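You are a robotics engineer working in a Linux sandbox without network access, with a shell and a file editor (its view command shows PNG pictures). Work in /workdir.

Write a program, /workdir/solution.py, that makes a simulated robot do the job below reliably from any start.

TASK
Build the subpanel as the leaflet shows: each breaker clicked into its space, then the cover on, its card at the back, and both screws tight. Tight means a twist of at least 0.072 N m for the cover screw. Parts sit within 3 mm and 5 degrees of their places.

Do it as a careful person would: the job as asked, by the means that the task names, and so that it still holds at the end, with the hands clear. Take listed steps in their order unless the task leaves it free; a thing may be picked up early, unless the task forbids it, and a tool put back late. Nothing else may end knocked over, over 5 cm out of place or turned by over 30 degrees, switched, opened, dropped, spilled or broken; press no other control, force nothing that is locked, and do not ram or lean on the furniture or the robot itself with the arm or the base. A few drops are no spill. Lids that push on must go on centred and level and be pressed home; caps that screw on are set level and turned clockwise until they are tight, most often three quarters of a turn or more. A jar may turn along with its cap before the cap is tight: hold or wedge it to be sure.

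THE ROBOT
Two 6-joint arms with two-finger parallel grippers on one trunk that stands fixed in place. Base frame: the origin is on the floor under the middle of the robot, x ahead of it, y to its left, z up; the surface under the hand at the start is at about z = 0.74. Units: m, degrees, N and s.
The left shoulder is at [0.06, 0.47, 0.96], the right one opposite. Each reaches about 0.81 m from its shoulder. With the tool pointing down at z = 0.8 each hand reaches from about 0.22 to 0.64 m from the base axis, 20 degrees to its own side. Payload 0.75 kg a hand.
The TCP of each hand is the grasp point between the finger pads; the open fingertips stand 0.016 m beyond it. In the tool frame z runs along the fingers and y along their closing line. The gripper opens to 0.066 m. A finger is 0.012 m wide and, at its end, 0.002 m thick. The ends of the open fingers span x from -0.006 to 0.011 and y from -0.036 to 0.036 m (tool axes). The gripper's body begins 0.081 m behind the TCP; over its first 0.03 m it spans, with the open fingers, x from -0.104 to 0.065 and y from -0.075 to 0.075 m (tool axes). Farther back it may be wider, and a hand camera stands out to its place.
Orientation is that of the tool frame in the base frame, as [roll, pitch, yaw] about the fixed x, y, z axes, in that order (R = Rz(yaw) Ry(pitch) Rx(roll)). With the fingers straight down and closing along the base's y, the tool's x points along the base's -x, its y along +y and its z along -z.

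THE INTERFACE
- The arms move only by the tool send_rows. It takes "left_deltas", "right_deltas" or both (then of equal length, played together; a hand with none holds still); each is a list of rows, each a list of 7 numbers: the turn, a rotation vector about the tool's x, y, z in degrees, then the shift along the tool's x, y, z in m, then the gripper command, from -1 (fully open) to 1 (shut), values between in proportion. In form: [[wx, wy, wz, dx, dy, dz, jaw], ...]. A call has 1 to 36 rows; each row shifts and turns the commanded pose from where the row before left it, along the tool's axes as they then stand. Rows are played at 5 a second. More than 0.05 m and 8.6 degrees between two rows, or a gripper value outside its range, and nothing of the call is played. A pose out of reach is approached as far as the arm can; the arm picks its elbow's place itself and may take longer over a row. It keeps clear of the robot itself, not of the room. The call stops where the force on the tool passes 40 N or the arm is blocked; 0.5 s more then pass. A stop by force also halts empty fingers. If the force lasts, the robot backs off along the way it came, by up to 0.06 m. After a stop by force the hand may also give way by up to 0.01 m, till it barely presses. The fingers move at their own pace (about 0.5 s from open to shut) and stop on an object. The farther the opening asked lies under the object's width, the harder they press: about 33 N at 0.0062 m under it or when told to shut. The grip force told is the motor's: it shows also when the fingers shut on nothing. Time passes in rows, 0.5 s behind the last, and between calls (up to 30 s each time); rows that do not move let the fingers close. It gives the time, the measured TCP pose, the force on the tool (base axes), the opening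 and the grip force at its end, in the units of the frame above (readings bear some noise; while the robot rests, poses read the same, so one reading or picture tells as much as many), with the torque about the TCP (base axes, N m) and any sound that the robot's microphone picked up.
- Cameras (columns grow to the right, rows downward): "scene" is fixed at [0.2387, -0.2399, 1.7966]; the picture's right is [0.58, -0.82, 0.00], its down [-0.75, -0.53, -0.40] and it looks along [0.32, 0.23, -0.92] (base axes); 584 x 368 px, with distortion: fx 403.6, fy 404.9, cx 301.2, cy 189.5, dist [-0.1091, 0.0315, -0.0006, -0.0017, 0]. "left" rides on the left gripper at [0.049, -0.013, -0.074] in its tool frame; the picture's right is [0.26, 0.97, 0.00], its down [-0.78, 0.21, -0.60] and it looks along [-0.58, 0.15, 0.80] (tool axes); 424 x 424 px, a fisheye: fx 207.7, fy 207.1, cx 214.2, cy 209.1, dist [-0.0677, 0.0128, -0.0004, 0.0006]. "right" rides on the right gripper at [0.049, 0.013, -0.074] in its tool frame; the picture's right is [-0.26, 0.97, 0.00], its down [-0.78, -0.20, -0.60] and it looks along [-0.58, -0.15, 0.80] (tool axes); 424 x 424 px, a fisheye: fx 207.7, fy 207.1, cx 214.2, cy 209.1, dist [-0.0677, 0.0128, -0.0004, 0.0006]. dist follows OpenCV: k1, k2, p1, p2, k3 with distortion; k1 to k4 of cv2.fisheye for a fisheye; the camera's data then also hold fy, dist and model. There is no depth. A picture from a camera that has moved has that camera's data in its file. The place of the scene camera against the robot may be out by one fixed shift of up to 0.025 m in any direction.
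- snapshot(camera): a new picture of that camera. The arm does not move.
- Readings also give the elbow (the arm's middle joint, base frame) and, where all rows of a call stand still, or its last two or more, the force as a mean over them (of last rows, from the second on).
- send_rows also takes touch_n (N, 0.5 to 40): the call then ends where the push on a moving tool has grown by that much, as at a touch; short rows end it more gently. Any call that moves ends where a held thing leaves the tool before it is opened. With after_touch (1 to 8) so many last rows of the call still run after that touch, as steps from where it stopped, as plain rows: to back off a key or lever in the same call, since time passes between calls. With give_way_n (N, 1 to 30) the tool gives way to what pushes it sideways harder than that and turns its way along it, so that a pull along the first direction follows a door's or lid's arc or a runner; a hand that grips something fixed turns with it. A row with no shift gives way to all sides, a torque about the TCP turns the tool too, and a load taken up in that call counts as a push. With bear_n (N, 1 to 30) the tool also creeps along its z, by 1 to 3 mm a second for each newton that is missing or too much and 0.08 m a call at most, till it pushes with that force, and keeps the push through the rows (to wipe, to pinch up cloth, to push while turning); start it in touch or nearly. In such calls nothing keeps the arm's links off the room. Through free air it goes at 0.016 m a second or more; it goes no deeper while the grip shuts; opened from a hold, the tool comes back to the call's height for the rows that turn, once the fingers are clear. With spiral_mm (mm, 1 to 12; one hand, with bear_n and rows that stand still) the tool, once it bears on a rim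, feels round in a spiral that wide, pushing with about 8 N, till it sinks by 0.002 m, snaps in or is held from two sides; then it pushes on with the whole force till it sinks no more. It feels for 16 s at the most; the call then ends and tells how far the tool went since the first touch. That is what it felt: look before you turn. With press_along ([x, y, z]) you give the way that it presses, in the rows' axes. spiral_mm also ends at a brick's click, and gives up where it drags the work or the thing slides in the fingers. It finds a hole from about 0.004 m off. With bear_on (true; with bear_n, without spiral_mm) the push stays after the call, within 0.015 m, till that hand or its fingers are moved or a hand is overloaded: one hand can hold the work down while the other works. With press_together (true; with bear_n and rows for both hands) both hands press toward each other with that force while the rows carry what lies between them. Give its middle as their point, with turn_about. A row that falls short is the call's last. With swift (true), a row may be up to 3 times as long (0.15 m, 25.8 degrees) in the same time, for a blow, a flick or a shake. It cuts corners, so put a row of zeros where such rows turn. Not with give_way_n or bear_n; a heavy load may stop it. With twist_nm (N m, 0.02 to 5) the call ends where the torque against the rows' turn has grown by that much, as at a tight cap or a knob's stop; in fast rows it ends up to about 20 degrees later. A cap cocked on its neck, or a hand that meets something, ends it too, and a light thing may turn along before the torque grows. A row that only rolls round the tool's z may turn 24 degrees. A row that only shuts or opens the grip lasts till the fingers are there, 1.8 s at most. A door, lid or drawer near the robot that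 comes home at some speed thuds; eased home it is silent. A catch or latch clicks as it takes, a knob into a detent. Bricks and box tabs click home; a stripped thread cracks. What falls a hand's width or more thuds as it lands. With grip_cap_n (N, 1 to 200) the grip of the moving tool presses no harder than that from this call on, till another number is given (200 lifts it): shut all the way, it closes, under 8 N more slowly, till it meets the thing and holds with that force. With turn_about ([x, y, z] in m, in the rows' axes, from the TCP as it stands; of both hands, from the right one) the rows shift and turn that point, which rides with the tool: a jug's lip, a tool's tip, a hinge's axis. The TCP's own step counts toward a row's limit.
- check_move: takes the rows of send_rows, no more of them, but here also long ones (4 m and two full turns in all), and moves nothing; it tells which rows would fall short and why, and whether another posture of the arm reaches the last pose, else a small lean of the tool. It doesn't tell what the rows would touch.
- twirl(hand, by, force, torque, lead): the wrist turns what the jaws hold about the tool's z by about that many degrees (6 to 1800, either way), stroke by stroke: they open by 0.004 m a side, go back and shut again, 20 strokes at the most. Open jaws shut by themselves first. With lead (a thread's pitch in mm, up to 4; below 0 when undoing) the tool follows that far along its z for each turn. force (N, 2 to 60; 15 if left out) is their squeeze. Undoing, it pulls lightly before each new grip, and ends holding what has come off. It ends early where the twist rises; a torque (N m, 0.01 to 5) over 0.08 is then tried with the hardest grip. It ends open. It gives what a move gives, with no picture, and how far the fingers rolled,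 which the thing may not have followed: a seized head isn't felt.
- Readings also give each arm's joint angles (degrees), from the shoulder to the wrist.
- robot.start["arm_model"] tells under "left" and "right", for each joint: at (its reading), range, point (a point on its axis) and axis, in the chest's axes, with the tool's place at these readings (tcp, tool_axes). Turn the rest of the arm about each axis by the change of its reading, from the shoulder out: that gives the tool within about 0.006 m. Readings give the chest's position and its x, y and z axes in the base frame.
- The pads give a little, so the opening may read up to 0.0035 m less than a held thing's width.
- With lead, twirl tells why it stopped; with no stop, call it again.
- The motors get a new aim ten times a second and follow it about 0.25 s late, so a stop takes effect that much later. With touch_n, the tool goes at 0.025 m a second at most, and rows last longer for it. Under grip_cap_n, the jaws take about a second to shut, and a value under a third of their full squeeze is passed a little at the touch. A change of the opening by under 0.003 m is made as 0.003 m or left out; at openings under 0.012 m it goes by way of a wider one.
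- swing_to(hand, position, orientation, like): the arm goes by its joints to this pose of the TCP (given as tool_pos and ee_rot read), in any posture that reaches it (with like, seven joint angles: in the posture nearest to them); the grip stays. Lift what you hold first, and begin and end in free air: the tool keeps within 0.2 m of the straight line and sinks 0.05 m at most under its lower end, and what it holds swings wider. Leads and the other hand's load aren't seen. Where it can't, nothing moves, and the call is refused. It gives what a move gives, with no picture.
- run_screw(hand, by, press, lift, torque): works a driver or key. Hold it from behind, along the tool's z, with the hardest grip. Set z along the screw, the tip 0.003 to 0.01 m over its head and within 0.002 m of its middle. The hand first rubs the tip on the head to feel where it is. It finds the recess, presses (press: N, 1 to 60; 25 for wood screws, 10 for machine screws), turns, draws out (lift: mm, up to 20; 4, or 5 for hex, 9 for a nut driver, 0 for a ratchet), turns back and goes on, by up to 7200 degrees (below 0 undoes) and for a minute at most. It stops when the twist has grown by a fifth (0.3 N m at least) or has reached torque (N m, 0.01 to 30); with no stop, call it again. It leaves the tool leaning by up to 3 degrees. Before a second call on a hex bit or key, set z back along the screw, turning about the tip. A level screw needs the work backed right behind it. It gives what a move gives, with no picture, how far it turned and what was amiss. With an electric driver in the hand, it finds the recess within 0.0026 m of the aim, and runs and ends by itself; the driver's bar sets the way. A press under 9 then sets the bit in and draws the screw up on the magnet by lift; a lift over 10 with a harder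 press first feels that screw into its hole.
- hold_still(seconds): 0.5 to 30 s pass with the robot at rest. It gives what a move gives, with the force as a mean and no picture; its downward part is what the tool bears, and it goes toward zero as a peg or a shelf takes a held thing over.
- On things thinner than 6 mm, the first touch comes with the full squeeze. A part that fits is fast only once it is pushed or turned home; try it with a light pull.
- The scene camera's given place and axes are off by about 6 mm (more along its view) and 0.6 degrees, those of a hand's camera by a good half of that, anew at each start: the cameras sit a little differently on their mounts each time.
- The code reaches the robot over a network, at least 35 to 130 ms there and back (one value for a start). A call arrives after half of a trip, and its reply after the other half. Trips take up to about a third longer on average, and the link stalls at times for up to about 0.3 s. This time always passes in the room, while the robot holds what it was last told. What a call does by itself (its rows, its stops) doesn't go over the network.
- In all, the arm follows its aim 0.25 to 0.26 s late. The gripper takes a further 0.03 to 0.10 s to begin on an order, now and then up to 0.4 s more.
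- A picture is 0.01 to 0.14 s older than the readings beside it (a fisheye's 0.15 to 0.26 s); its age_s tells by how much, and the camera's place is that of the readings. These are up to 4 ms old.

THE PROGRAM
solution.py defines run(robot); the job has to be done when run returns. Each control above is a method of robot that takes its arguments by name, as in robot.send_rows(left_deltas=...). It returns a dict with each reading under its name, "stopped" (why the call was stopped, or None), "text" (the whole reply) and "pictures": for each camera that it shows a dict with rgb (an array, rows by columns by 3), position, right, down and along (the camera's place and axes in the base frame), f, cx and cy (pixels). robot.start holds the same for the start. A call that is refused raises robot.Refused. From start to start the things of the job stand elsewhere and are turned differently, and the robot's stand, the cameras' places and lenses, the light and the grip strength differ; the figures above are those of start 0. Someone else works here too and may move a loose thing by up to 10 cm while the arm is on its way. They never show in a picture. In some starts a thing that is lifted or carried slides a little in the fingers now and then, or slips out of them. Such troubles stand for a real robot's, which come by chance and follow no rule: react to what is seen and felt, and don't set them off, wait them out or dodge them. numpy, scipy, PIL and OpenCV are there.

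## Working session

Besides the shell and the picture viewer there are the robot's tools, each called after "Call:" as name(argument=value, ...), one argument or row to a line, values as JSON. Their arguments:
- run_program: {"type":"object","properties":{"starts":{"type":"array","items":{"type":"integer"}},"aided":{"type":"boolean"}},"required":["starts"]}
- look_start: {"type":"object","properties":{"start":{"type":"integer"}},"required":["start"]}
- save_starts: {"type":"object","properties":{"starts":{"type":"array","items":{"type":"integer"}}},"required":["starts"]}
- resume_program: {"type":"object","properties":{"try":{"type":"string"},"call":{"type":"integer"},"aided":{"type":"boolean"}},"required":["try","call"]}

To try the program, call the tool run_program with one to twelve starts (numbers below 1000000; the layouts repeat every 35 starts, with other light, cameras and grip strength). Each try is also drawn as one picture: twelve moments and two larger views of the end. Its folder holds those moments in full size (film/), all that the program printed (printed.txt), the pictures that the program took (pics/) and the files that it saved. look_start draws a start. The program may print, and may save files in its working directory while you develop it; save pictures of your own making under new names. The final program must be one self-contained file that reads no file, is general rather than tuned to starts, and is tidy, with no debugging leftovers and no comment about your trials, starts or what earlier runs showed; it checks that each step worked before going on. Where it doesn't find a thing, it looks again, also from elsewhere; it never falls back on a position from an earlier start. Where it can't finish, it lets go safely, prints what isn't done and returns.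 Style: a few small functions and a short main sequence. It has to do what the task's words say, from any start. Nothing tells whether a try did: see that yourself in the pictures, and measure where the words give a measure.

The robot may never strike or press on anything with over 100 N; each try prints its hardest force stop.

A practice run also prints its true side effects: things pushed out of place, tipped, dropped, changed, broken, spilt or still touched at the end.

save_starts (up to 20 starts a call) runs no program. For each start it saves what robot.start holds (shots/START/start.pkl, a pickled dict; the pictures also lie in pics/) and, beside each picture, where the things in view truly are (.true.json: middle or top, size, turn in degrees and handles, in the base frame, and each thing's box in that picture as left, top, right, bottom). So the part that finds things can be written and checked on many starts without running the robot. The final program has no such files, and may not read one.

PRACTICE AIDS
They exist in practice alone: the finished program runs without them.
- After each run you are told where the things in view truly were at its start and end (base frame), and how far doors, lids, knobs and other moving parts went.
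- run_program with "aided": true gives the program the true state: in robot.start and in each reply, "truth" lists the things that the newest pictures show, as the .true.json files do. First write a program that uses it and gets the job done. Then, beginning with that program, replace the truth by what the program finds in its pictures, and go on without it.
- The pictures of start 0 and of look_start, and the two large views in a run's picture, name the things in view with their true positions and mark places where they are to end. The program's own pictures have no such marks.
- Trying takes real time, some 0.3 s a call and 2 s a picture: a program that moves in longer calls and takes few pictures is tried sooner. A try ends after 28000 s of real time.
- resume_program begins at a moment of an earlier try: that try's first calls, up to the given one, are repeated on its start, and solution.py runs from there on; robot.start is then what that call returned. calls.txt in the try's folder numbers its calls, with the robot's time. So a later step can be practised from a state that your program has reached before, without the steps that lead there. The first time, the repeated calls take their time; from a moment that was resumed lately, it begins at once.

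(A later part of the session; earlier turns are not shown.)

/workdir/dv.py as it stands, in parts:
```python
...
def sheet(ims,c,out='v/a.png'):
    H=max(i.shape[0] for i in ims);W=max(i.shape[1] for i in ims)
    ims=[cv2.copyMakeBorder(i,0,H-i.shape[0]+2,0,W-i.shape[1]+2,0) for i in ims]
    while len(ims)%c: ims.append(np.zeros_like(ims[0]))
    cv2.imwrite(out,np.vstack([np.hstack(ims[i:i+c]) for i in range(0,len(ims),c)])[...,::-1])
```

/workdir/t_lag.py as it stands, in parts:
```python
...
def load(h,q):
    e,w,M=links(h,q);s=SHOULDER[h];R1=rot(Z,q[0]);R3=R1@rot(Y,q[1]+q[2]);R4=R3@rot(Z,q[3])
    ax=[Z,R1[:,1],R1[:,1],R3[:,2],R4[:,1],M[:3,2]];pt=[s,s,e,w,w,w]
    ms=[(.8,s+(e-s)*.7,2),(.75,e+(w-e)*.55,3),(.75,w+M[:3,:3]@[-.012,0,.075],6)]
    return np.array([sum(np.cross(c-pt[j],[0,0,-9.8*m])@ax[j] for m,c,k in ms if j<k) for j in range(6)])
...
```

```bash
cd /workdir && ls && cat src/*.py
```

```text
S.py
__pycache__
build.py
dv.py
errfit.py
errfit2.py
lib.py
mont.py
pics
runs
sfm.py
shots
solution.py
src
start0
t_cal.py
t_lag.py
up.py
v
import itertools

import cv2
import numpy as np
from scipy.spatial.transform import Rotation

inv, norm = np.linalg.inv, np.linalg.norm
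X, Y, Z = np.eye(3)
BENCH = 0.74
HANDS = ("left", "right")


# ---------------------------------------------------------------- frames

def rot(axis, degrees):
    x, y, z = axis
    c, s = np.cos(np.radians(degrees)), np.sin(np.radians(degrees))
    cross = np.array([[0, -z, y], [z, 0, -x], [-y, x, 0]])
    return np.eye(3) + s * cross + (1 - c) * cross @ cross


def turn(vector):
    """The rotation for a rotation vector in degrees."""
    angle = norm(vector)
    return rot(np.asarray(vector) / angle, angle) if angle > 1e-9 else np.eye(3)


def rotvec(R):
    return Rotation.from_matrix(R[:3, :3]).as_rotvec(degrees=True)


def frame(R=np.eye(3), p=(0, 0, 0)):
    M = np.eye(4)
    M[:3, :3], M[:3, 3] = R, p
    return M


def shift(x, y, z):
    return frame(p=(x, y, z))


def apply(M, points):
    return np.asarray(points) @ M[:3, :3].T + M[:3, 3]


def unit(v):
    return v / norm(v, axis=-1, keepdims=True)


def wrap(degrees):
    return (degrees + 180) % 360 - 180


def heading(v):
    return np.degrees(np.arctan2(v[1], v[0]))


def gap(A, B):
    """Shift (m) and turn (degrees) that take frame A to frame B, in base axes."""
    return np.r_[B[:3, 3] - A[:3, 3], rotvec(B[:3, :3] @ A[:3, :3].T)]


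def nudged(M, step):
    return frame(turn(step[3:]) @ M[:3, :3], M[:3, 3] + step[:3])


# ---------------------------------------------------------------- arm kinematics

SHOULDER = {"left": np.array([0.06, 0.47, 0.96]), "right": np.array([0.06, -0.47, 0.96])}
UPPER, FORE, WRIST = np.array([0.0595, 0, 0.3]), 0.3, 0.1997
DOWN = np.diag([-1.0, 1.0, -1.0])


def links(hand, q):
    """Elbow, wrist and tool frame for six joint angles."""
    R = rot(Z, q[0]) @ rot(Y, q[1])
    elbow = SHOULDER[hand] + R @ UPPER
    R = R @ rot(Y, q[2])
    wrist = elbow + FORE * R[:, 2]
    R = R @ rot(Z, q[3]) @ rot(Y, q[4]) @ rot(Z, q[5])
    return elbow, wrist, frame(R, wrist + WRIST * R[:, 2])


def forward(hand, q):
    return links(hand, q)[2]


def stretch(hand, M):
    return norm(M[:3, 3] - WRIST * M[:3, 2] - SHOULDER[hand])


def inverse(hand, M):
    """Joint angles for a tool frame, elbow up and wrist bent downward."""
    w = M[:3, 3] - WRIST * M[:3, 2] - SHOULDER[hand]
    upper, offset = norm(UPPER), np.arctan2(UPPER[0], UPPER[2])
    bend = np.arccos(np.clip((w @ w - upper ** 2 - FORE ** 2) / (2 * upper * FORE), -1, 1))
    lift = np.arctan2(norm(w[:2]), w[2]) - np.arctan2(FORE * np.sin(bend), upper + FORE * np.cos(bend))
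    q = np.array([heading(w), np.degrees(lift - offset), np.degrees(bend + offset)])
    R = (rot(Z, q[0]) @ rot(Y, q[1] + q[2])).T @ M[:3, :3]
    return np.r_[q, heading(R[:, 2]), np.degrees(np.arccos(np.clip(R[2, 2], -1, 1))),
                 heading([-R[2, 0], R[2, 1]])]


def pointing(hand, p, lean=0, side=0, roll=0):
    """A tool frame at p that points down, leaning away from the shoulder and sideways."""
    away = heading(np.asarray(p) - SHOULDER[hand])
    return frame(rot(Z, away) @ rot(Y, -lean) @ rot(X, side) @ DOWN @ rot(Z, roll), p)


# ---------------------------------------------------------------- pictures

class View:
    """A hand camera's picture with the camera's frame (x right, y down, z along the view)."""

    def __init__(self, picture, hand, q, opening):
        self.rgb, self.hand, self.q, self.opening = picture["rgb"], hand, q, opening
        self.focal = np.array([picture["f"], picture["fy"]])
        self.centre = np.array([picture["cx"], picture["cy"]])
        self.dist = picture["dist"]
        self.camera = self.tool = None

    def bent(self, angle):
        k, a2 = self.dist, angle * angle
        return 1 + a2 * (k[0] + a2 * (k[1] + a2 * (k[2] + a2 * k[3])))

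    def pixels(self, points):
        c = (points - self.camera[:3, 3]) @ self.camera[:3, :3]
        r = np.hypot(c[..., 0], c[..., 1]) + 1e-12
        angle = np.arctan2(r, c[..., 2])
        scale = angle * self.bent(np.minimum(angle, 1.5)) / r
        return c[..., :2] * scale[..., None] * self.focal + self.centre

    def rays(self, pixels):
        xy = (pixels - self.centre) / self.focal
        r = angle = norm(xy, axis=-1, keepdims=True) + 1e-12
        for _ in range(8):
            angle = r / self.bent(angle)
        return np.concatenate([xy / r * np.sin(angle), np.cos(angle)], -1) @ self.camera[:3, :3].T

    def on_plane(self, pixels, height):
        d = self.rays(pixels)
        return self.camera[:3, 3] + d * (height - self.camera[2, 3]) / np.minimum(d[..., 2:], -1e-3)


def camera_frame(picture):
    axes = np.array([picture["right"], picture["down"], picture["along"]]).T
    return frame(Rotation.from_matrix(axes).as_matrix(), picture["position"])


def sample(image, pixels, method=cv2.INTER_LINEAR):
    uv = np.asarray(pixels, np.float32)
    values = cv2.remap(image, uv.reshape(-1, uv.shape[-2] if uv.ndim > 2 else 1, 2), None, method)
    return values.reshape(uv.shape[:-1] + image.shape[2:])


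def grid(x0, x1, y0, y1, cell, height=BENCH):
    x, y = np.meshgrid(np.arange(x0, x1, cell), np.arange(y0, y1, cell), indexing="ij")
    return np.stack([x, y, np.full_like(x, height)], -1)


# ---------------------------------------------------------------- arm control

OPEN = 0.066


def read_pose(reply, hand):
    angles = Rotation.from_euler("xyz", reply[hand + "_ee_rot"], degrees=True)
    return frame(angles.as_matrix(), reply[hand + "_tool_pos"])


class Arm:
    """One arm. `tool` is its true tool frame; `aim` is the motors' command, in their own readings."""

    def __init__(self, robot, hand):
        self.robot, self.hand, self.jaw = robot, hand, -1.0
        self.aim = read_pose(robot.start, hand)
        self.mount = inv(self.aim) @ camera_frame(robot.start["pictures"][hand])
        self.error = np.zeros(12)
        self.take(robot.start)

    def take(self, reply):
        self.reply = reply
        self.q = inverse(self.hand, read_pose(reply, self.hand))
        self.opening = reply[self.hand + "_width"]
        self.force = np.array(reply[self.hand + "_contact_force"])
        return reply

    @property
    def tool(self):
        return forward(self.hand, self.q + self.error[:6])

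    def joints_for(self, M):
        return inverse(self.hand, M) - self.error[:6]

    def swing(self, q):
        M = forward(self.hand, q)
        angles = Rotation.from_matrix(M[:3, :3]).as_euler("xyz", degrees=True)
        mirror = [-1, 1, 1, 1, -1, 1, -1] if self.hand == "left" else 1
        self.take(self.robot.swing_to(hand=self.hand, position=M[:3, 3].tolist(), orientation=angles.tolist(),
                                      like=(np.insert(q, 2, 0) * mirror).tolist()))
        self.aim = M

    def play(self, joint_aims, **options):
        """Sends one row for each set of joint angles."""
        rows = []
        for q in joint_aims:
            M = forward(self.hand, q)
            step = inv(self.aim) @ M
            rows.append(np.r_[rotvec(step), step[:3, 3], self.jaw].tolist())
            self.aim = M
        while rows:
            self.take(self.robot.send_rows(**{self.hand + "_deltas": rows[:36]}, **options))
            rows = rows[36:]

    def look(self):
        picture = self.robot.snapshot(camera=self.hand)["pictures"][self.hand]
        q = inverse(self.hand, camera_frame(picture) @ inv(self.mount))
        view = View(picture, self.hand, q, self.opening)
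        posed(view, self.mount, self.error)
        return view


# ---------------------------------------------------------------- calibration on the bench's grain

AREA = (0.22, 0.90, -0.72, 0.62)


def wooden(rgb):
    r, g, b = np.moveaxis(cv2.GaussianBlur(rgb, (0, 0), 1.0).astype(np.float32) + 1, -1, 0)
    return (r > 1.2 * b) & (g > 1.1 * b) & (r < 1.6 * g) & (r > 35)


def grain(view, cell):
    """The bench as this view shows it from above: fine contrast, and where that is bare wood."""
    points = grid(*AREA, cell).astype(np.float32)
    uv = view.pixels(points)
    rgb = sample(view.rgb, uv, cv2.INTER_CUBIC)
    away = points - view.camera[:3, 3]
    near = np.hypot(away[..., 0], away[..., 1]) < -1.5 * away[..., 2]
    wood = cv2.morphologyEx(wooden(rgb).astype(np.uint8), cv2.MORPH_CLOSE, np.ones((5, 5)))
    wood &= near & (norm(uv - view.centre, axis=-1) < 203)
    wood = cv2.erode(wood, np.ones((7, 7))).astype(np.float32)
    grey = np.log(rgb.sum(-1, dtype=np.float32) + 20)
    smooth = cv2.GaussianBlur(grey * wood, (0, 0), 4) / (cv2.GaussianBlur(wood, (0, 0), 4) + 1e-3)
    return (cv2.GaussianBlur(grey, (0, 0), 0.8) - smooth) * wood, wood


def matched_patches(first, second, reach, step, half=18):
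    """Yields a patch's cell in the first map, its cell in the second and the match's weight."""
    edge = half + reach
    both = cv2.blur(first[1] * second[1], (2 * half, 2 * half))
    for i, j in np.argwhere(both[edge:-edge:step, edge:-edge:step] > 0.8) * step + edge:
        score = cv2.matchTemplate(second[0][i - edge:i + edge + 1, j - edge:j + edge + 1],
                                  first[0][i - half:i + half + 1, j - half:j + half + 1],
                                  cv2.TM_CCORR_NORMED)
        a, b = np.unravel_index(score.argmax(), score.shape)
        if score[a, b] < 0.6 or min(a, b) == 0 or max(a, b) == 2 * reach:
            continue
        n = score[a - 1:a + 2, b - 1:b + 2].astype(float)
        mixed = (n[0, 2] + n[2, 0] - n[2, 2] - n[0, 0]) / 4
        bend = np.array([[2 * n[1, 1] - n[2, 1] - n[0, 1], mixed], [mixed, 2 * n[1, 1] - n[1, 2] - n[1, 0]]])
        sharp, axes = np.linalg.eigh(bend)
        if sharp[0] > 1e-4:
            fine = np.linalg.solve(bend, [n[2, 1] - n[0, 1], n[1, 2] - n[1, 0]]) / 2
            if norm(fine) < 2:
                yield (i, j), fine + (i + a - reach, j + b - reach), (axes * np.sqrt(sharp / 0.1)).T


def grain_matches(views, cell, reach, step):
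    """Pairs of rays, in their cameras' axes, that meet on the bench."""
    maps = [grain(view, cell) for view in views]
    found = []
    for i, j in itertools.combinations(range(len(views)), 2):
        for a, b, weight in matched_patches(maps[i], maps[j], reach, step):
            ends = [np.array([AREA[0] + u * cell, AREA[2] + v * cell, BENCH]) for u, v in (a, b)]
            found.append((i, j, apply(inv(views[i].camera), ends[0]), apply(inv(views[j].camera), ends[1]),
                          weight / cell))
    return [np.array(column) for column in zip(*found)]


def bench_hits(cameras, rays):
    """Where rays meet the bench, and how that moves with a camera's shift and turn."""
    d = np.einsum("nij,nj->ni", cameras[:, :3, :3], rays)
    v = d * ((BENCH - cameras[:, 2, 3]) / d[:, 2])[:, None]
    slide = np.eye(3) - d[:, :, None] / d[:, 2, None, None] * Z
    swing = np.radians(np.cross(np.eye(3), v[:, None, :]).transpose(0, 2, 1))
    return (cameras[:, :3, 3] + v)[:, :2], np.concatenate([slide, slide @ swing], 2)[:, :2]


def posed(view, mount, error):
    """Sets a view's frames from six joint offsets and the mount's shift and turn."""
    view.tool = forward(view.hand, view.q + error[:6])
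    view.camera = view.tool @ nudged(mount, error[6:])
    return view.camera


def fit_errors(views, mounts, errors, matches, spread):
    """Refines both arms' errors; each view may also stray a little on its own."""
    first, second, rays1, rays2, weight = matches
    count = 24 + 6 * len(views)
    expected = np.r_[np.tile([3.0] * 6 + [0.003] * 3 + [0.4] * 3, 2),
                     np.tile([0.0003] * 3 + [0.08] * 3, len(views))]
    x = np.r_[errors["left"], errors["right"], np.zeros(count - 24)]
    for tolerance in spread * np.array([10, 7, 5, 3, 2, 1.5, 1, 1, 1]):
        cameras, chain = [], np.zeros((len(views), 6, count))
        for n, view in enumerate(views):
            at = 12 * HANDS.index(view.hand)
            camera = posed(view, mounts[view.hand], x[at:at + 12])
            for k, step in enumerate(np.eye(12) * 1e-4):
                chain[n, :, at + k] = gap(camera, posed(view, mounts[view.hand], x[at:at + 12] + step)) * 1e4
            chain[n, :, 24 + 6 * n:30 + 6 * n] = np.eye(6)
            cameras.append(nudged(camera, x[24 + 6 * n:30 + 6 * n]))
        cameras = np.array(cameras)
        (p1, move1), (p2, move2) = bench_hits(cameras[first], rays1), bench_hits(cameras[second], rays2)
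        miss = np.einsum("nij,nj->ni", weight, p1 - p2)
        trust = 1 / (1 + (miss ** 2).sum(1) / tolerance ** 2) / tolerance
        J = (weight @ (move1 @ chain[first] - move2 @ chain[second]) * trust[:, None, None]).reshape(-1, count)
        x -= np.linalg.solve(J.T @ J + np.diag(expected ** -2.0),
                             J.T @ (miss * trust[:, None]).ravel() + x / expected ** 2)
    errors.update(left=x[:12], right=x[12:24])
    agreeing = norm(miss, axis=1) < 2 * spread
    return np.bincount(np.r_[first[agreeing], second[agreeing]], minlength=len(views))


def calibrate(views, mounts, errors):
    """Finds the joint offsets and camera mounts; returns each view's count of agreeing matches."""
    for cell, reach, step, spread in ((0.002, 24, 16, 1), (0.002, 8, 16, 0.5), (0.00125, 4, 24, 0.4)):
        for view in views:
            posed(view, mounts[view.hand], errors[view.hand])
        support = fit_errors(views, mounts, errors, grain_matches(views, cell, reach, step), spread)
    for view in views:
        posed(view, mounts[view.hand], errors[view.hand])
    return support
```

```bash
cd /workdir && cat dv.py build.py solution.py up.py mont.py; cat shots/0/pics/000_scene.true.json | head -c 5000
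```

```text
import pickle
from S import *
np.set_printoptions(precision=4,suppress=True,linewidth=170)
def views(s): return pickle.load(open(f'runs/006_start{s}/views.pkl','rb'))[0]
def zoom(v,pts,half,sc,segs=(),gamma=1.):
    c=np.round(v.pixels(np.asarray(pts,float).reshape(-1,3)).mean(0)).astype(int)
    im=cv2.warpAffine(v.rgb,np.array([[sc,0,(half-c[0])*sc],[0,sc,(half-c[1])*sc]],float),(2*half*sc,2*half*sc),flags=cv2.INTER_CUBIC)
    im=(255*(im/255.)**gamma).astype(np.uint8)
    for a,b in segs:
        uv=(v.pixels(np.linspace(a,b,12))-c+half)*sc
        cv2.polylines(im,[np.round(uv*16).astype(np.int32)],False,(0,255,0),1,cv2.LINE_AA,4)
    return im
def rect(v,M,x0,x1,y0,y1,res,gamma=1.,tick=.01):
    x,y=np.meshgrid(np.arange(x0,x1,res),np.arange(y1,y0,-res))
    im=sample(v.rgb,v.pixels(apply(M,np.stack([x,y,0*x],-1))),cv2.INTER_CUBIC)
    im=(255*(im/255.)**gamma).astype(np.uint8)
    if tick:
      for a in np.arange(np.ceil(x0/tick)*tick,x1,tick):
        for b in np.arange(np.ceil(y0/tick)*tick,y1,tick):
            cv2.circle(im,(round((a-x0)/res),round((y1-b)/res)),2 if abs(a)<1e-6 or abs(b)<1e-6 else 1,(0,255,0),-1)
    return im
def sheet(ims,c,out='v/a.png'):
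    H=max(i.shape[0] for i in ims);W=max(i.shape[1] for i in ims)
    ims=[cv2.copyMakeBorder(i,0,H-i.shape[0]+2,0,W-i.shape[1]+2,0) for i in ims]
    while len(ims)%c: ims.append(np.zeros_like(ims[0]))
    cv2.imwrite(out,np.vstack([np.hstack(ims[i:i+c]) for i in range(0,len(ims),c)])[...,::-1])
import glob,sys
src=''.join(open(f).read() for f in sorted(glob.glob('/workdir/src/*.py')))
open('/workdir/S.py','w').write(src)
import sys; sys.path.insert(0,'/workdir')
from S import *
import pickle
def run(robot):
    L,R=Arm(robot,'left'),Arm(robot,'right');D=[];V=[]
    def to(a,M,look=True,tag=''):
        q=a.joints_for(M)
        try: a.swing(q)
        except robot.Refused as e: print('refused',str(e)[:150]);return
        D.append(('sw',a.hand,q,a.q,a.reply));a.play([q]);D.append(('st',a.hand,q,a.q,a.reply))
        if look: v=a.look();v.tag=tag;V.append(v)
    import json
    V0,m,err=pickle.load(open('/workdir/runs/006_start0/views.pkl','rb'))
    L.error,R.error=err['left'],err['right']
    to(L,pointing('left',[.3,.5,1.0]),0)
    for a,M in [(R,pointing('right',[.45,-.15,.88])),(R,pointing('right',[.35,-.35,.85],30,20)),(L,pointing('left',[.4,.2,.86],0,-30))]:
        if a is L: to(R,pointing('right',[.3,-.5,1.0]),0)
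        to(a,M,0);q=a.joints_for(M)
        for k in list(range(1,9))+list(range(7,-11,-1))+list(range(-9,5)):
            qc=q+k*.25*np.array([.5,1,-.7,1,1,1]);a.play([qc]);D.append(('stair',a.hand,qc,a.q,a.reply))
    # close-ups
    def closeup(a,p,dist,le,si,ro,tag):
        M=pointing(a.hand,p,le,si,ro);C=M@a.mount
        look=unit(C[:3,2]-.45*C[:3,1]);M[:3,3]+=np.array(p)-look*dist-C[:3,3]
        if stretch(a.hand,M)>.6 or M[2,3]<.815: print('skip',tag,le,si,ro,stretch(a.hand,M),M[2,3]);return
        to(a,M,1,tag)
    for le,si,ro in [(0,0,0),(-20,0,0),(25,0,0),(0,25,0),(0,-25,0),(0,0,90),(0,0,-90),(-25,0,140)]:
        closeup(L,[.415,.16,.765],.16,le,si,ro,'lie')
    for le,si,ro in [(20,0,0),(30,20,0),(30,-20,0)]:
        closeup(L,[.70,.25,.75],.19,le,si,ro,'cover')
    to(L,pointing('left',[.4,.3,1.0]),0)
    to(L,frame(DOWN,[.33,.1,.88]),0)
    for w in (-1,1):
        L.jaw=w;L.play([inverse('left',L.aim)]*3)
        for p,le,si,ro in [([.33,-.03,.93],45,0,0),([.27,.0,.9],30,0,-20)]:
            to(R,pointing('right',p,le,si,ro),1,'hand');V[-1].other=L.tool;V[-1].ow=L.opening
    L.jaw=-1;to(L,frame(DOWN@rot(Z,80),[.33,.1,.88]),0);L.play([inverse('left',L.aim)]*3)
    to(R,pointing('right',[.33,-.03,.9],45,0,0),1,'hand');V[-1].other=L.tool;V[-1].ow=L.opening
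    to(L,pointing('left',[.3,.5,1.0]),0)
    to(R,pointing('right',[.45,-.2,.95]),0)
    for y,le,si in [(-.17,25,0),(-.1,35,0),(-.05,40,0),(-.17,25,-25),(-.17,35,25)]:
        to(R,pointing('right',[.585,y,.86],le,si,-20),1,'box')
    to(R,pointing('right',[.53,-.39,.92]),0)
    for le,si,ro in [(0,0,0),(25,0,0),(0,25,0),(0,-25,0),(10,0,90),(10,0,-90)]:
        closeup(R,[.529,-.392,.81],.15,le,si,ro,'stand')
    to(R,pointing('right',[.62,-.42,.88],10),0)
    for le,si,ro in [(15,0,0),(25,0,0),(20,15,0)]:
        to(R,pointing('right',[.695,-.45,.80],le+10,si,ro),1,'screw')
    to(R,pointing('right',[.62,-.42,.92],10),0)
    pickle.dump((D,V),open('log.pkl','wb'))
import sys,cv2
# up.py in out scale [x0 y0 x1 y1]
a=cv2.imread(sys.argv[1]); s=float(sys.argv[3])
if len(sys.argv)>4:
    x0,y0,x1,y1=map(int,sys.argv[4:8]); a=a[y0:y1,x0:x1]
cv2.imwrite(sys.argv[2],cv2.resize(a,None,fx=s,fy=s,interpolation=cv2.INTER_CUBIC))
import sys,cv2,numpy as np,os
# mont.py out scale cols files...
out,s,c=sys.argv[1],float(sys.argv[2]),int(sys.argv[3])
ims=[]
for f in sys.argv[4:]:
    a=cv2.imread(f); a=cv2.resize(a,None,fx=s,fy=s,interpolation=cv2.INTER_CUBIC if s>=1 else cv2.INTER_AREA)
    cv2.putText(a,os.path.basename(f)[:-4],(4,14),0,0.45,(0,255,255),1); ims.append(a)
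H=max(i.shape[0] for i in ims);W=max(i.shape[1] for i in ims)
ims=[cv2.copyMakeBorder(i,0,H-i.shape[0],0,W-i.shape[1],0) for i in ims]
while len(ims)%c: ims.append(np.zeros_like(ims[0]))
cv2.imwrite(out,np.vstack([np.hstack(ims[i:i+c]) for i in range(0,len(ims),c)]))
{"time_s": 0.0, "things": [{"name": "panel cover", "centre": [0.714, 0.253, 0.756], "size": [0.278, 0.168, 0.033], "yaw": -107.0, "tilt": 0, "foot_top_z": [0.74, 0.773], "box": [211, 79, 310, 171]}, {"name": "double breaker", "centre": [0.686, -0.311, 0.765], "size": [0.05, 0.076, 0.083], "yaw": -64.0, "tilt": 90, "foot_top_z": [0.74, 0.79], "box": [404, 213, 439, 248]}, {"name": "single breaker", "centre": [0.526, 0.136, 0.752], "size": [0.025, 0.076, 0.083], "yaw": 10.0, "tilt": 90, "foot_top_z": [0.74, 0.765], "box": [237, 171, 270, 205]}, {"name": "single breaker", "centre": [0.524, -0.308, 0.752], "size": [0.025, 0.076, 0.083], "yaw": -4.0, "tilt": 90, "foot_top_z": [0.74, 0.765], "box": [372, 259, 411, 298]}, {"name": "single breaker", "centre": [0.415, 0.16, 0.752], "size": [0.025, 0.076, 0.083], "yaw": -102.0, "tilt": 90, "foot_top_z": [0.74, 0.765], "box": [205, 200, 240, 236]}, {"name": "single breaker", "centre": [0.529, -0.392, 0.782], "size": [0.025, 0.076, 0.083], "yaw": -98.0, "tilt": 0, "foot_top_z": [0.74, 0.823], "box": [406, 279, 436, 312]}, {"name": "single breaker", "centre": [0.532, 0.278, 0.752], "size": [0.025, 0.076, 0.083], "yaw": -2.0, "tilt": 90, "foot_top_z": [0.74, 0.765], "box": [200, 143, 233, 176]}, {"name": "single breaker", "centre": [0.549, -0.47, 0.752], "size": [0.025, 0.076, 0.083], "yaw": 169.0, "tilt": 90, "foot_top_z": [0.74, 0.765], "box": [427, 292, 466, 331]}, {"name": "panel screwdriver", "centre": [0.465, -0.1, 0.755], "size": [0.204, 0.034, 0.031], "yaw": -112.0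, "tilt": 0, "foot_top_z": [0.74, 0.771], "handles": [[0.485, -0.048, 0.755]], "box": [290, 227, 332, 288]}, {"name": "subpanel box", "centre": [0.62, -0.1, 0.777], "size": [0.27, 0.16, 0.074], "yaw": -90.0, "tilt": 0, "foot_top_z": [0.74, 0.814], "box": [283, 152, 403, 260]}]}
```

```bash
cd /workdir && ls start0/pics runs runs/007_start0 && python3 up.py start0/pics/000_scene.png v/a.png 2
```

```text
runs:
003_start1
004_start0
005_start3
006_start0
006_start1
006_start2
007_start0

runs/007_start0:
calls.txt
film
film.png
log.pkl
pics
printed.txt
solution.py

start0/pics:
000_left.json
000_left.png
000_right.json
000_right.png
000_scene.json
000_scene.png
```

View /workdir/v/a.png

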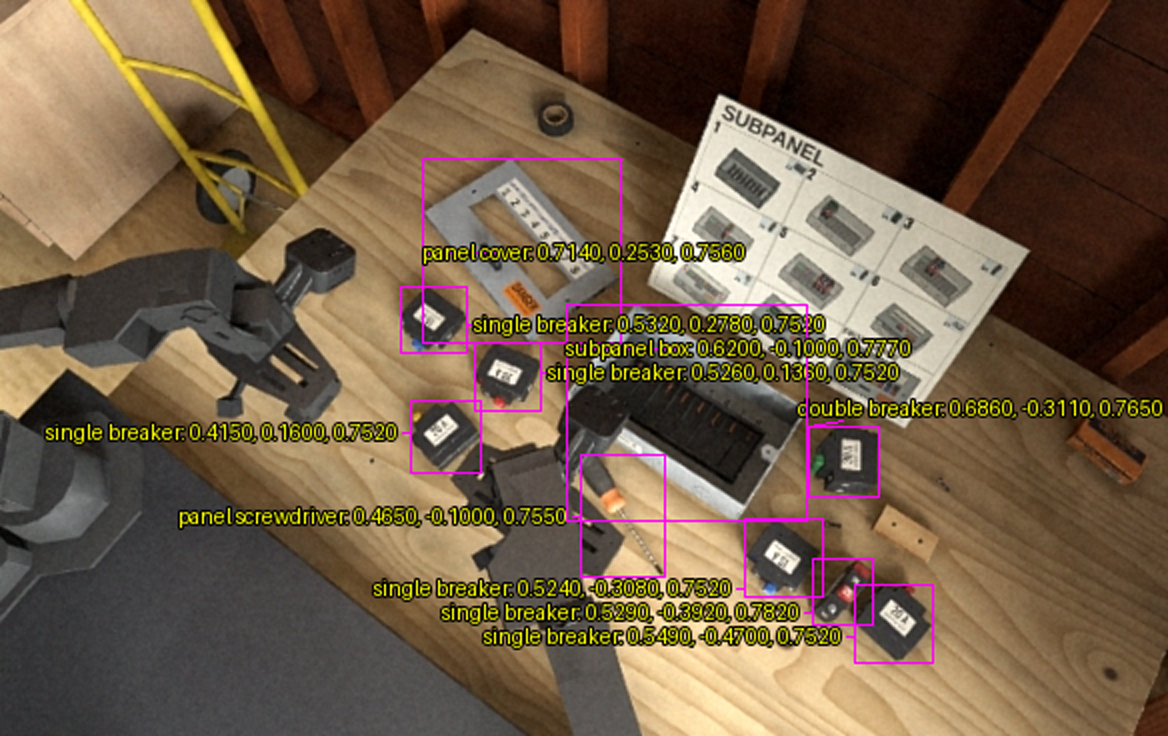

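```bash
cd /workdir && cat t_lag.py | head -30; cat > t1.py <<'E'
from dv import *
D,V=pickle.load(open('runs/007_start0/log.pkl','rb'))
st=[d for d in D if d[0]=='stair']
for d in st[:39]: print(np.round(d[2]-d[3],2), np.round(d[3]-st[0][3],2), d[4]['t'])
sheet([cv2.resize(v.rgb,None,fx=1.3,fy=1.3,interpolation=cv2.INTER_CUBIC) for v in V[11:16]],3)
print(D[0][4]['text'])
E
python3 t1.py
```

```text
from dv import *
from t_cal import tpose
def load(h,q):
    e,w,M=links(h,q);s=SHOULDER[h];R1=rot(Z,q[0]);R3=R1@rot(Y,q[1]+q[2]);R4=R3@rot(Z,q[3])
    ax=[Z,R1[:,1],R1[:,1],R3[:,2],R4[:,1],M[:3,2]];pt=[s,s,e,w,w,w]
    ms=[(.8,s+(e-s)*.7,2),(.75,e+(w-e)*.55,3),(.75,w+M[:3,:3]@[-.012,0,.075],6)]
    return np.array([sum(np.cross(c-pt[j],[0,0,-9.8*m])@ax[j] for m,c,k in ms if j<k) for j in range(6)])
D=[]
for s in range(3):
    prev={}
    for x in pickle.load(open(f'runs/006_start{s}/log.pkl','rb')):
        if x[0]=='send': r=x[2]
        if x[0]=='cmd':
            h=x[1];M=x[2];qc=inverse(h,M);q=inverse(h,tpose(r,h))
            if h in prev and norm(gap(M,prev[h]))>1e-6:
                d=qc-inverse(h,nudged(M,gap(M,prev[h])*.15));D.append((s,h,qc-q,load(h,q),d))
            prev[h]=M
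im=np.full((1000,1800,3),255,np.uint8)
for j in range(6):
  for r,h in enumerate(HANDS):
    S_=[o for o in D if o[1]==h and abs(o[4][j])>.5]
    xs=np.array([o[3][j] for o in S_]);ys=np.array([o[2][j] for o in S_]);sg=np.sign([o[4][j] for o in S_])
    A=np.c_[xs*0+1,xs,sg,sg*abs(xs)];c=np.linalg.lstsq(A,ys,rcond=None)[0];print(h,j,c.round(3),(A@c-ys).std().round(2),[ (A@c-ys)[[o[0]==s for o in S_]].mean().round(2) for s in range(3)])
    cv2.rectangle(im,(300*j,500*r),(300*j+299,500*r+499),(0,0,0));cv2.line(im,(300*j,500*r+250),(300*j+299,500*r+250),(200,200,200))
    cv2.putText(im,'j%d %s %.1f..%.1f'%(j,h,xs.min(),xs.max()),(300*j+4,500*r+14),0,.45,(0,0,0))
    for o,a,b,g in zip(S_,xs,ys,sg): cv2.circle(im,(int(300*j+10+280*(a-xs.min())/(np.ptp(xs)+1e-6)+(o[0]*40 if j==0 else 0)),int(500*r+250-b*100)),2,(255,o[0]*100,0) if g>0 else (0,o[0]*100,255),-1)
cv2.imwrite('v/a.png',cv2.resize(im,None,fx=.75,fy=.75,interpolation=cv2.INTER_AREA))
[-0.06 -0.5  -0.17  0.08  0.1  -0.07] [0. 0. 0. 0. 0. 0.] 6.0
[ 0.05 -0.3  -0.29  0.33  0.25  0.17] [ 0.01  0.05 -0.05  0.01  0.1   0.01] 6.8
[ 0.21 -0.4  -0.48  0.11  0.28  0.18] [-0.02  0.4  -0.03  0.47  0.32  0.24] 7.7
[ 0.1  -0.11 -0.7   0.35  0.53  0.21] [0.21 0.37 0.01 0.48 0.31 0.47] 8.5
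[ 0.2  -0.42 -0.68  0.21  0.26  0.14] [ 0.24  0.92 -0.18  0.87  0.83  0.78] 9.4
[ 0.22 -0.37 -0.84  0.22  0.31  0.36] [ 0.34  1.13 -0.2   1.11  1.04  0.82] 10.2
[ 0.26 -0.35 -0.89  0.09  0.28  0.23] [ 0.43  1.35 -0.33  1.49  1.31  1.2 ] 11.1
[ 0.17 -0.26 -0.84  0.32  0.38  0.27] [ 0.64  1.51 -0.55  1.51  1.47  1.41] 11.9
[ 0.04 -0.46 -0.73  0.07  0.24  0.01] [ 0.65  1.46 -0.48  1.51  1.36  1.42] 12.8
[-0.08 -0.71 -0.53 -0.18 -0.13 -0.23] [ 0.64  1.47 -0.51  1.51  1.48  1.41] 13.6
[-0.14 -0.91 -0.45 -0.38 -0.14 -0.03] [ 0.58  1.42 -0.41  1.46  1.23  0.96] 14.4
[-0.2  -1.24 -0.16 -0.07 -0.06 -0.17] [ 0.52  1.5  -0.53  0.9   0.91  0.85] 15.4
[-0.12 -1.48  0.04 -0.3  -0.34 -0.22] [ 0.31  1.49 -0.56  0.88  0.94  0.65] 16.2
[-0.12 -1.71  0.12 -0.08 -0.24 -0.08] [ 0.18  1.46 -0.46  0.41  0.59  0.25] 17.1
[-0.21 -1.97  0.29 -0.22 -0.48 -0.32] [ 0.15  1.47 -0.46  0.3   0.58  0.25] 17.9
[-0.15 -2.22  0.27 -0.31 -0.22 -0.04] [-0.04  1.48 -0.26  0.14  0.07 -0.28] 18.7
[-0.18 -2.43  0.35 -0.03 -0.44 -0.25] [-0.13  1.43 -0.16 -0.39  0.04 -0.32] 19.6
[-0.13 -2.66  0.29 -0.13 -0.37  0.02] [-0.31  1.41  0.07 -0.54 -0.29 -0.84] 20.4
[-0.13 -2.63  0.1  -0.26 -0.23 -0.16] [-0.43  1.13  0.44 -0.66 -0.68 -0.92] 21.2
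[-0.07 -2.68  0.15 -0.36 -0.24  0.13] [-0.61  0.94  0.56 -0.81 -0.92 -1.45] 22.1
[-0.2  -2.54  0.13 -0.07 -0.29 -0.09] [-0.61  0.55  0.76 -1.35 -1.12 -1.48] 22.9
[-0.14 -2.48 -0.   -0.31 -0.14 -0.28] [-0.8   0.23  1.06 -1.36 -1.51 -1.55] 23.7
[-0.19 -2.53 -0.05 -0.01 -0.15 -0.24] [-0.87  0.04  1.29 -1.91 -1.75 -1.83] 24.6
[-0.16 -2.59  0.09 -0.15 -0.35 -0.37] [-1.03 -0.16  1.32 -2.02 -1.8  -1.96] 25.4
[-0.11 -2.54 -0.03 -0.38 -0.27  0.03] [-1.2  -0.45  1.62 -2.04 -2.14 -2.61] 26.2
[-0.12 -2.72  0.05 -0.1  -0.38 -0.08] [-1.32 -0.52  1.71 -2.57 -2.27 -2.74] 27.0
[ 0.02 -2.32 -0.26  0.15  0.06  0.17] [-1.33 -0.67  1.85 -2.57 -2.46 -2.75] 27.9
[ 0.12 -2.04 -0.47  0.18 -0.01  0.08] [-1.3  -0.71  1.88 -2.35 -2.14 -2.41] 28.7
[ 0.12 -1.8  -0.6   0.43  0.19  0.11] [-1.18 -0.69  1.84 -2.35 -2.1  -2.19] 29.5
[ 0.1  -1.56 -0.66  0.34  0.32 -0.06] [-1.04 -0.68  1.72 -2.01 -1.97 -1.76] 30.4
[ 0.21 -1.31 -0.82  0.16  0.15  0.22] [-1.02 -0.69  1.71 -1.58 -1.55 -1.79] 31.2
[ 0.16 -1.05 -0.86  0.08  0.14  0.12] [-0.85 -0.69  1.57 -1.25 -1.29 -1.44] 32.0
[ 0.13 -0.8  -1.    0.32  0.34  0.12] [-0.69 -0.69  1.53 -1.24 -1.24 -1.19] 32.8
[ 0.17 -0.59 -0.59  0.22 -0.06  0.01] [-0.61 -0.65  0.95 -0.89 -0.59 -0.83] 33.6
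[ 0.25 -0.35 -0.7   0.16  0.14  0.21] [-0.56 -0.65  0.89 -0.57 -0.54 -0.78] 34.5
[ 0.29 -0.34 -0.81  0.08  0.18  0.47] [-0.47 -0.4   0.82 -0.25 -0.33 -0.79] 35.3
[ 0.32 -0.44 -0.62 -0.03  0.01  0.33] [-0.38 -0.05  0.45  0.11  0.09 -0.41] 36.3
[ 0.08 -0.22 -0.74  0.21  0.23  0.23] [-0.01 -0.02  0.4   0.13  0.12 -0.05] 37.1
[ 0.24 -0.27 -0.87  0.1   0.33  0.22] [-0.05  0.27  0.35  0.48  0.26  0.21] 37.9
t: 1.9
left_tool_pos: [0.3046, 0.4946, 0.9949]
left_ee_rot: [-179.0, -0.7, -171.9]
left_contact_force: [5.0, 0.4, 1.6]
left_torque: [-0.02, 0.21, 0.01]
left_width: 0.0659
left_grip_force: 0.0
left_joint angles: [-6.6, -19.5, 0.0, 122.6, 1.0, 77.6, 1.3]
left_elbow: [0.0161, 0.465, 1.2629]
right_tool_pos: [0.343, -0.0905, 1.0343]
right_ee_rot: [-179.4, -0.4, -179.9]
right_contact_force: [1.7, 3.6, 2.1]
right_torque: [-0.12, 0.11, -0.01]
right_width: 0.0659
right_grip_force: 0.1
right_joint angles: [53.3, 24.1, 0.0, 61.3, 0.0, 95.4, 53.2]
right_elbow: [0.1661, -0.3279, 1.2099]
chest position: [0.0, 0.0001, 0.96]
chest axes: [[1.0, 0.0001, 0.0], [-0.0001, 1.0, 0.0], [0.0, 0.0, 1.0]]
```

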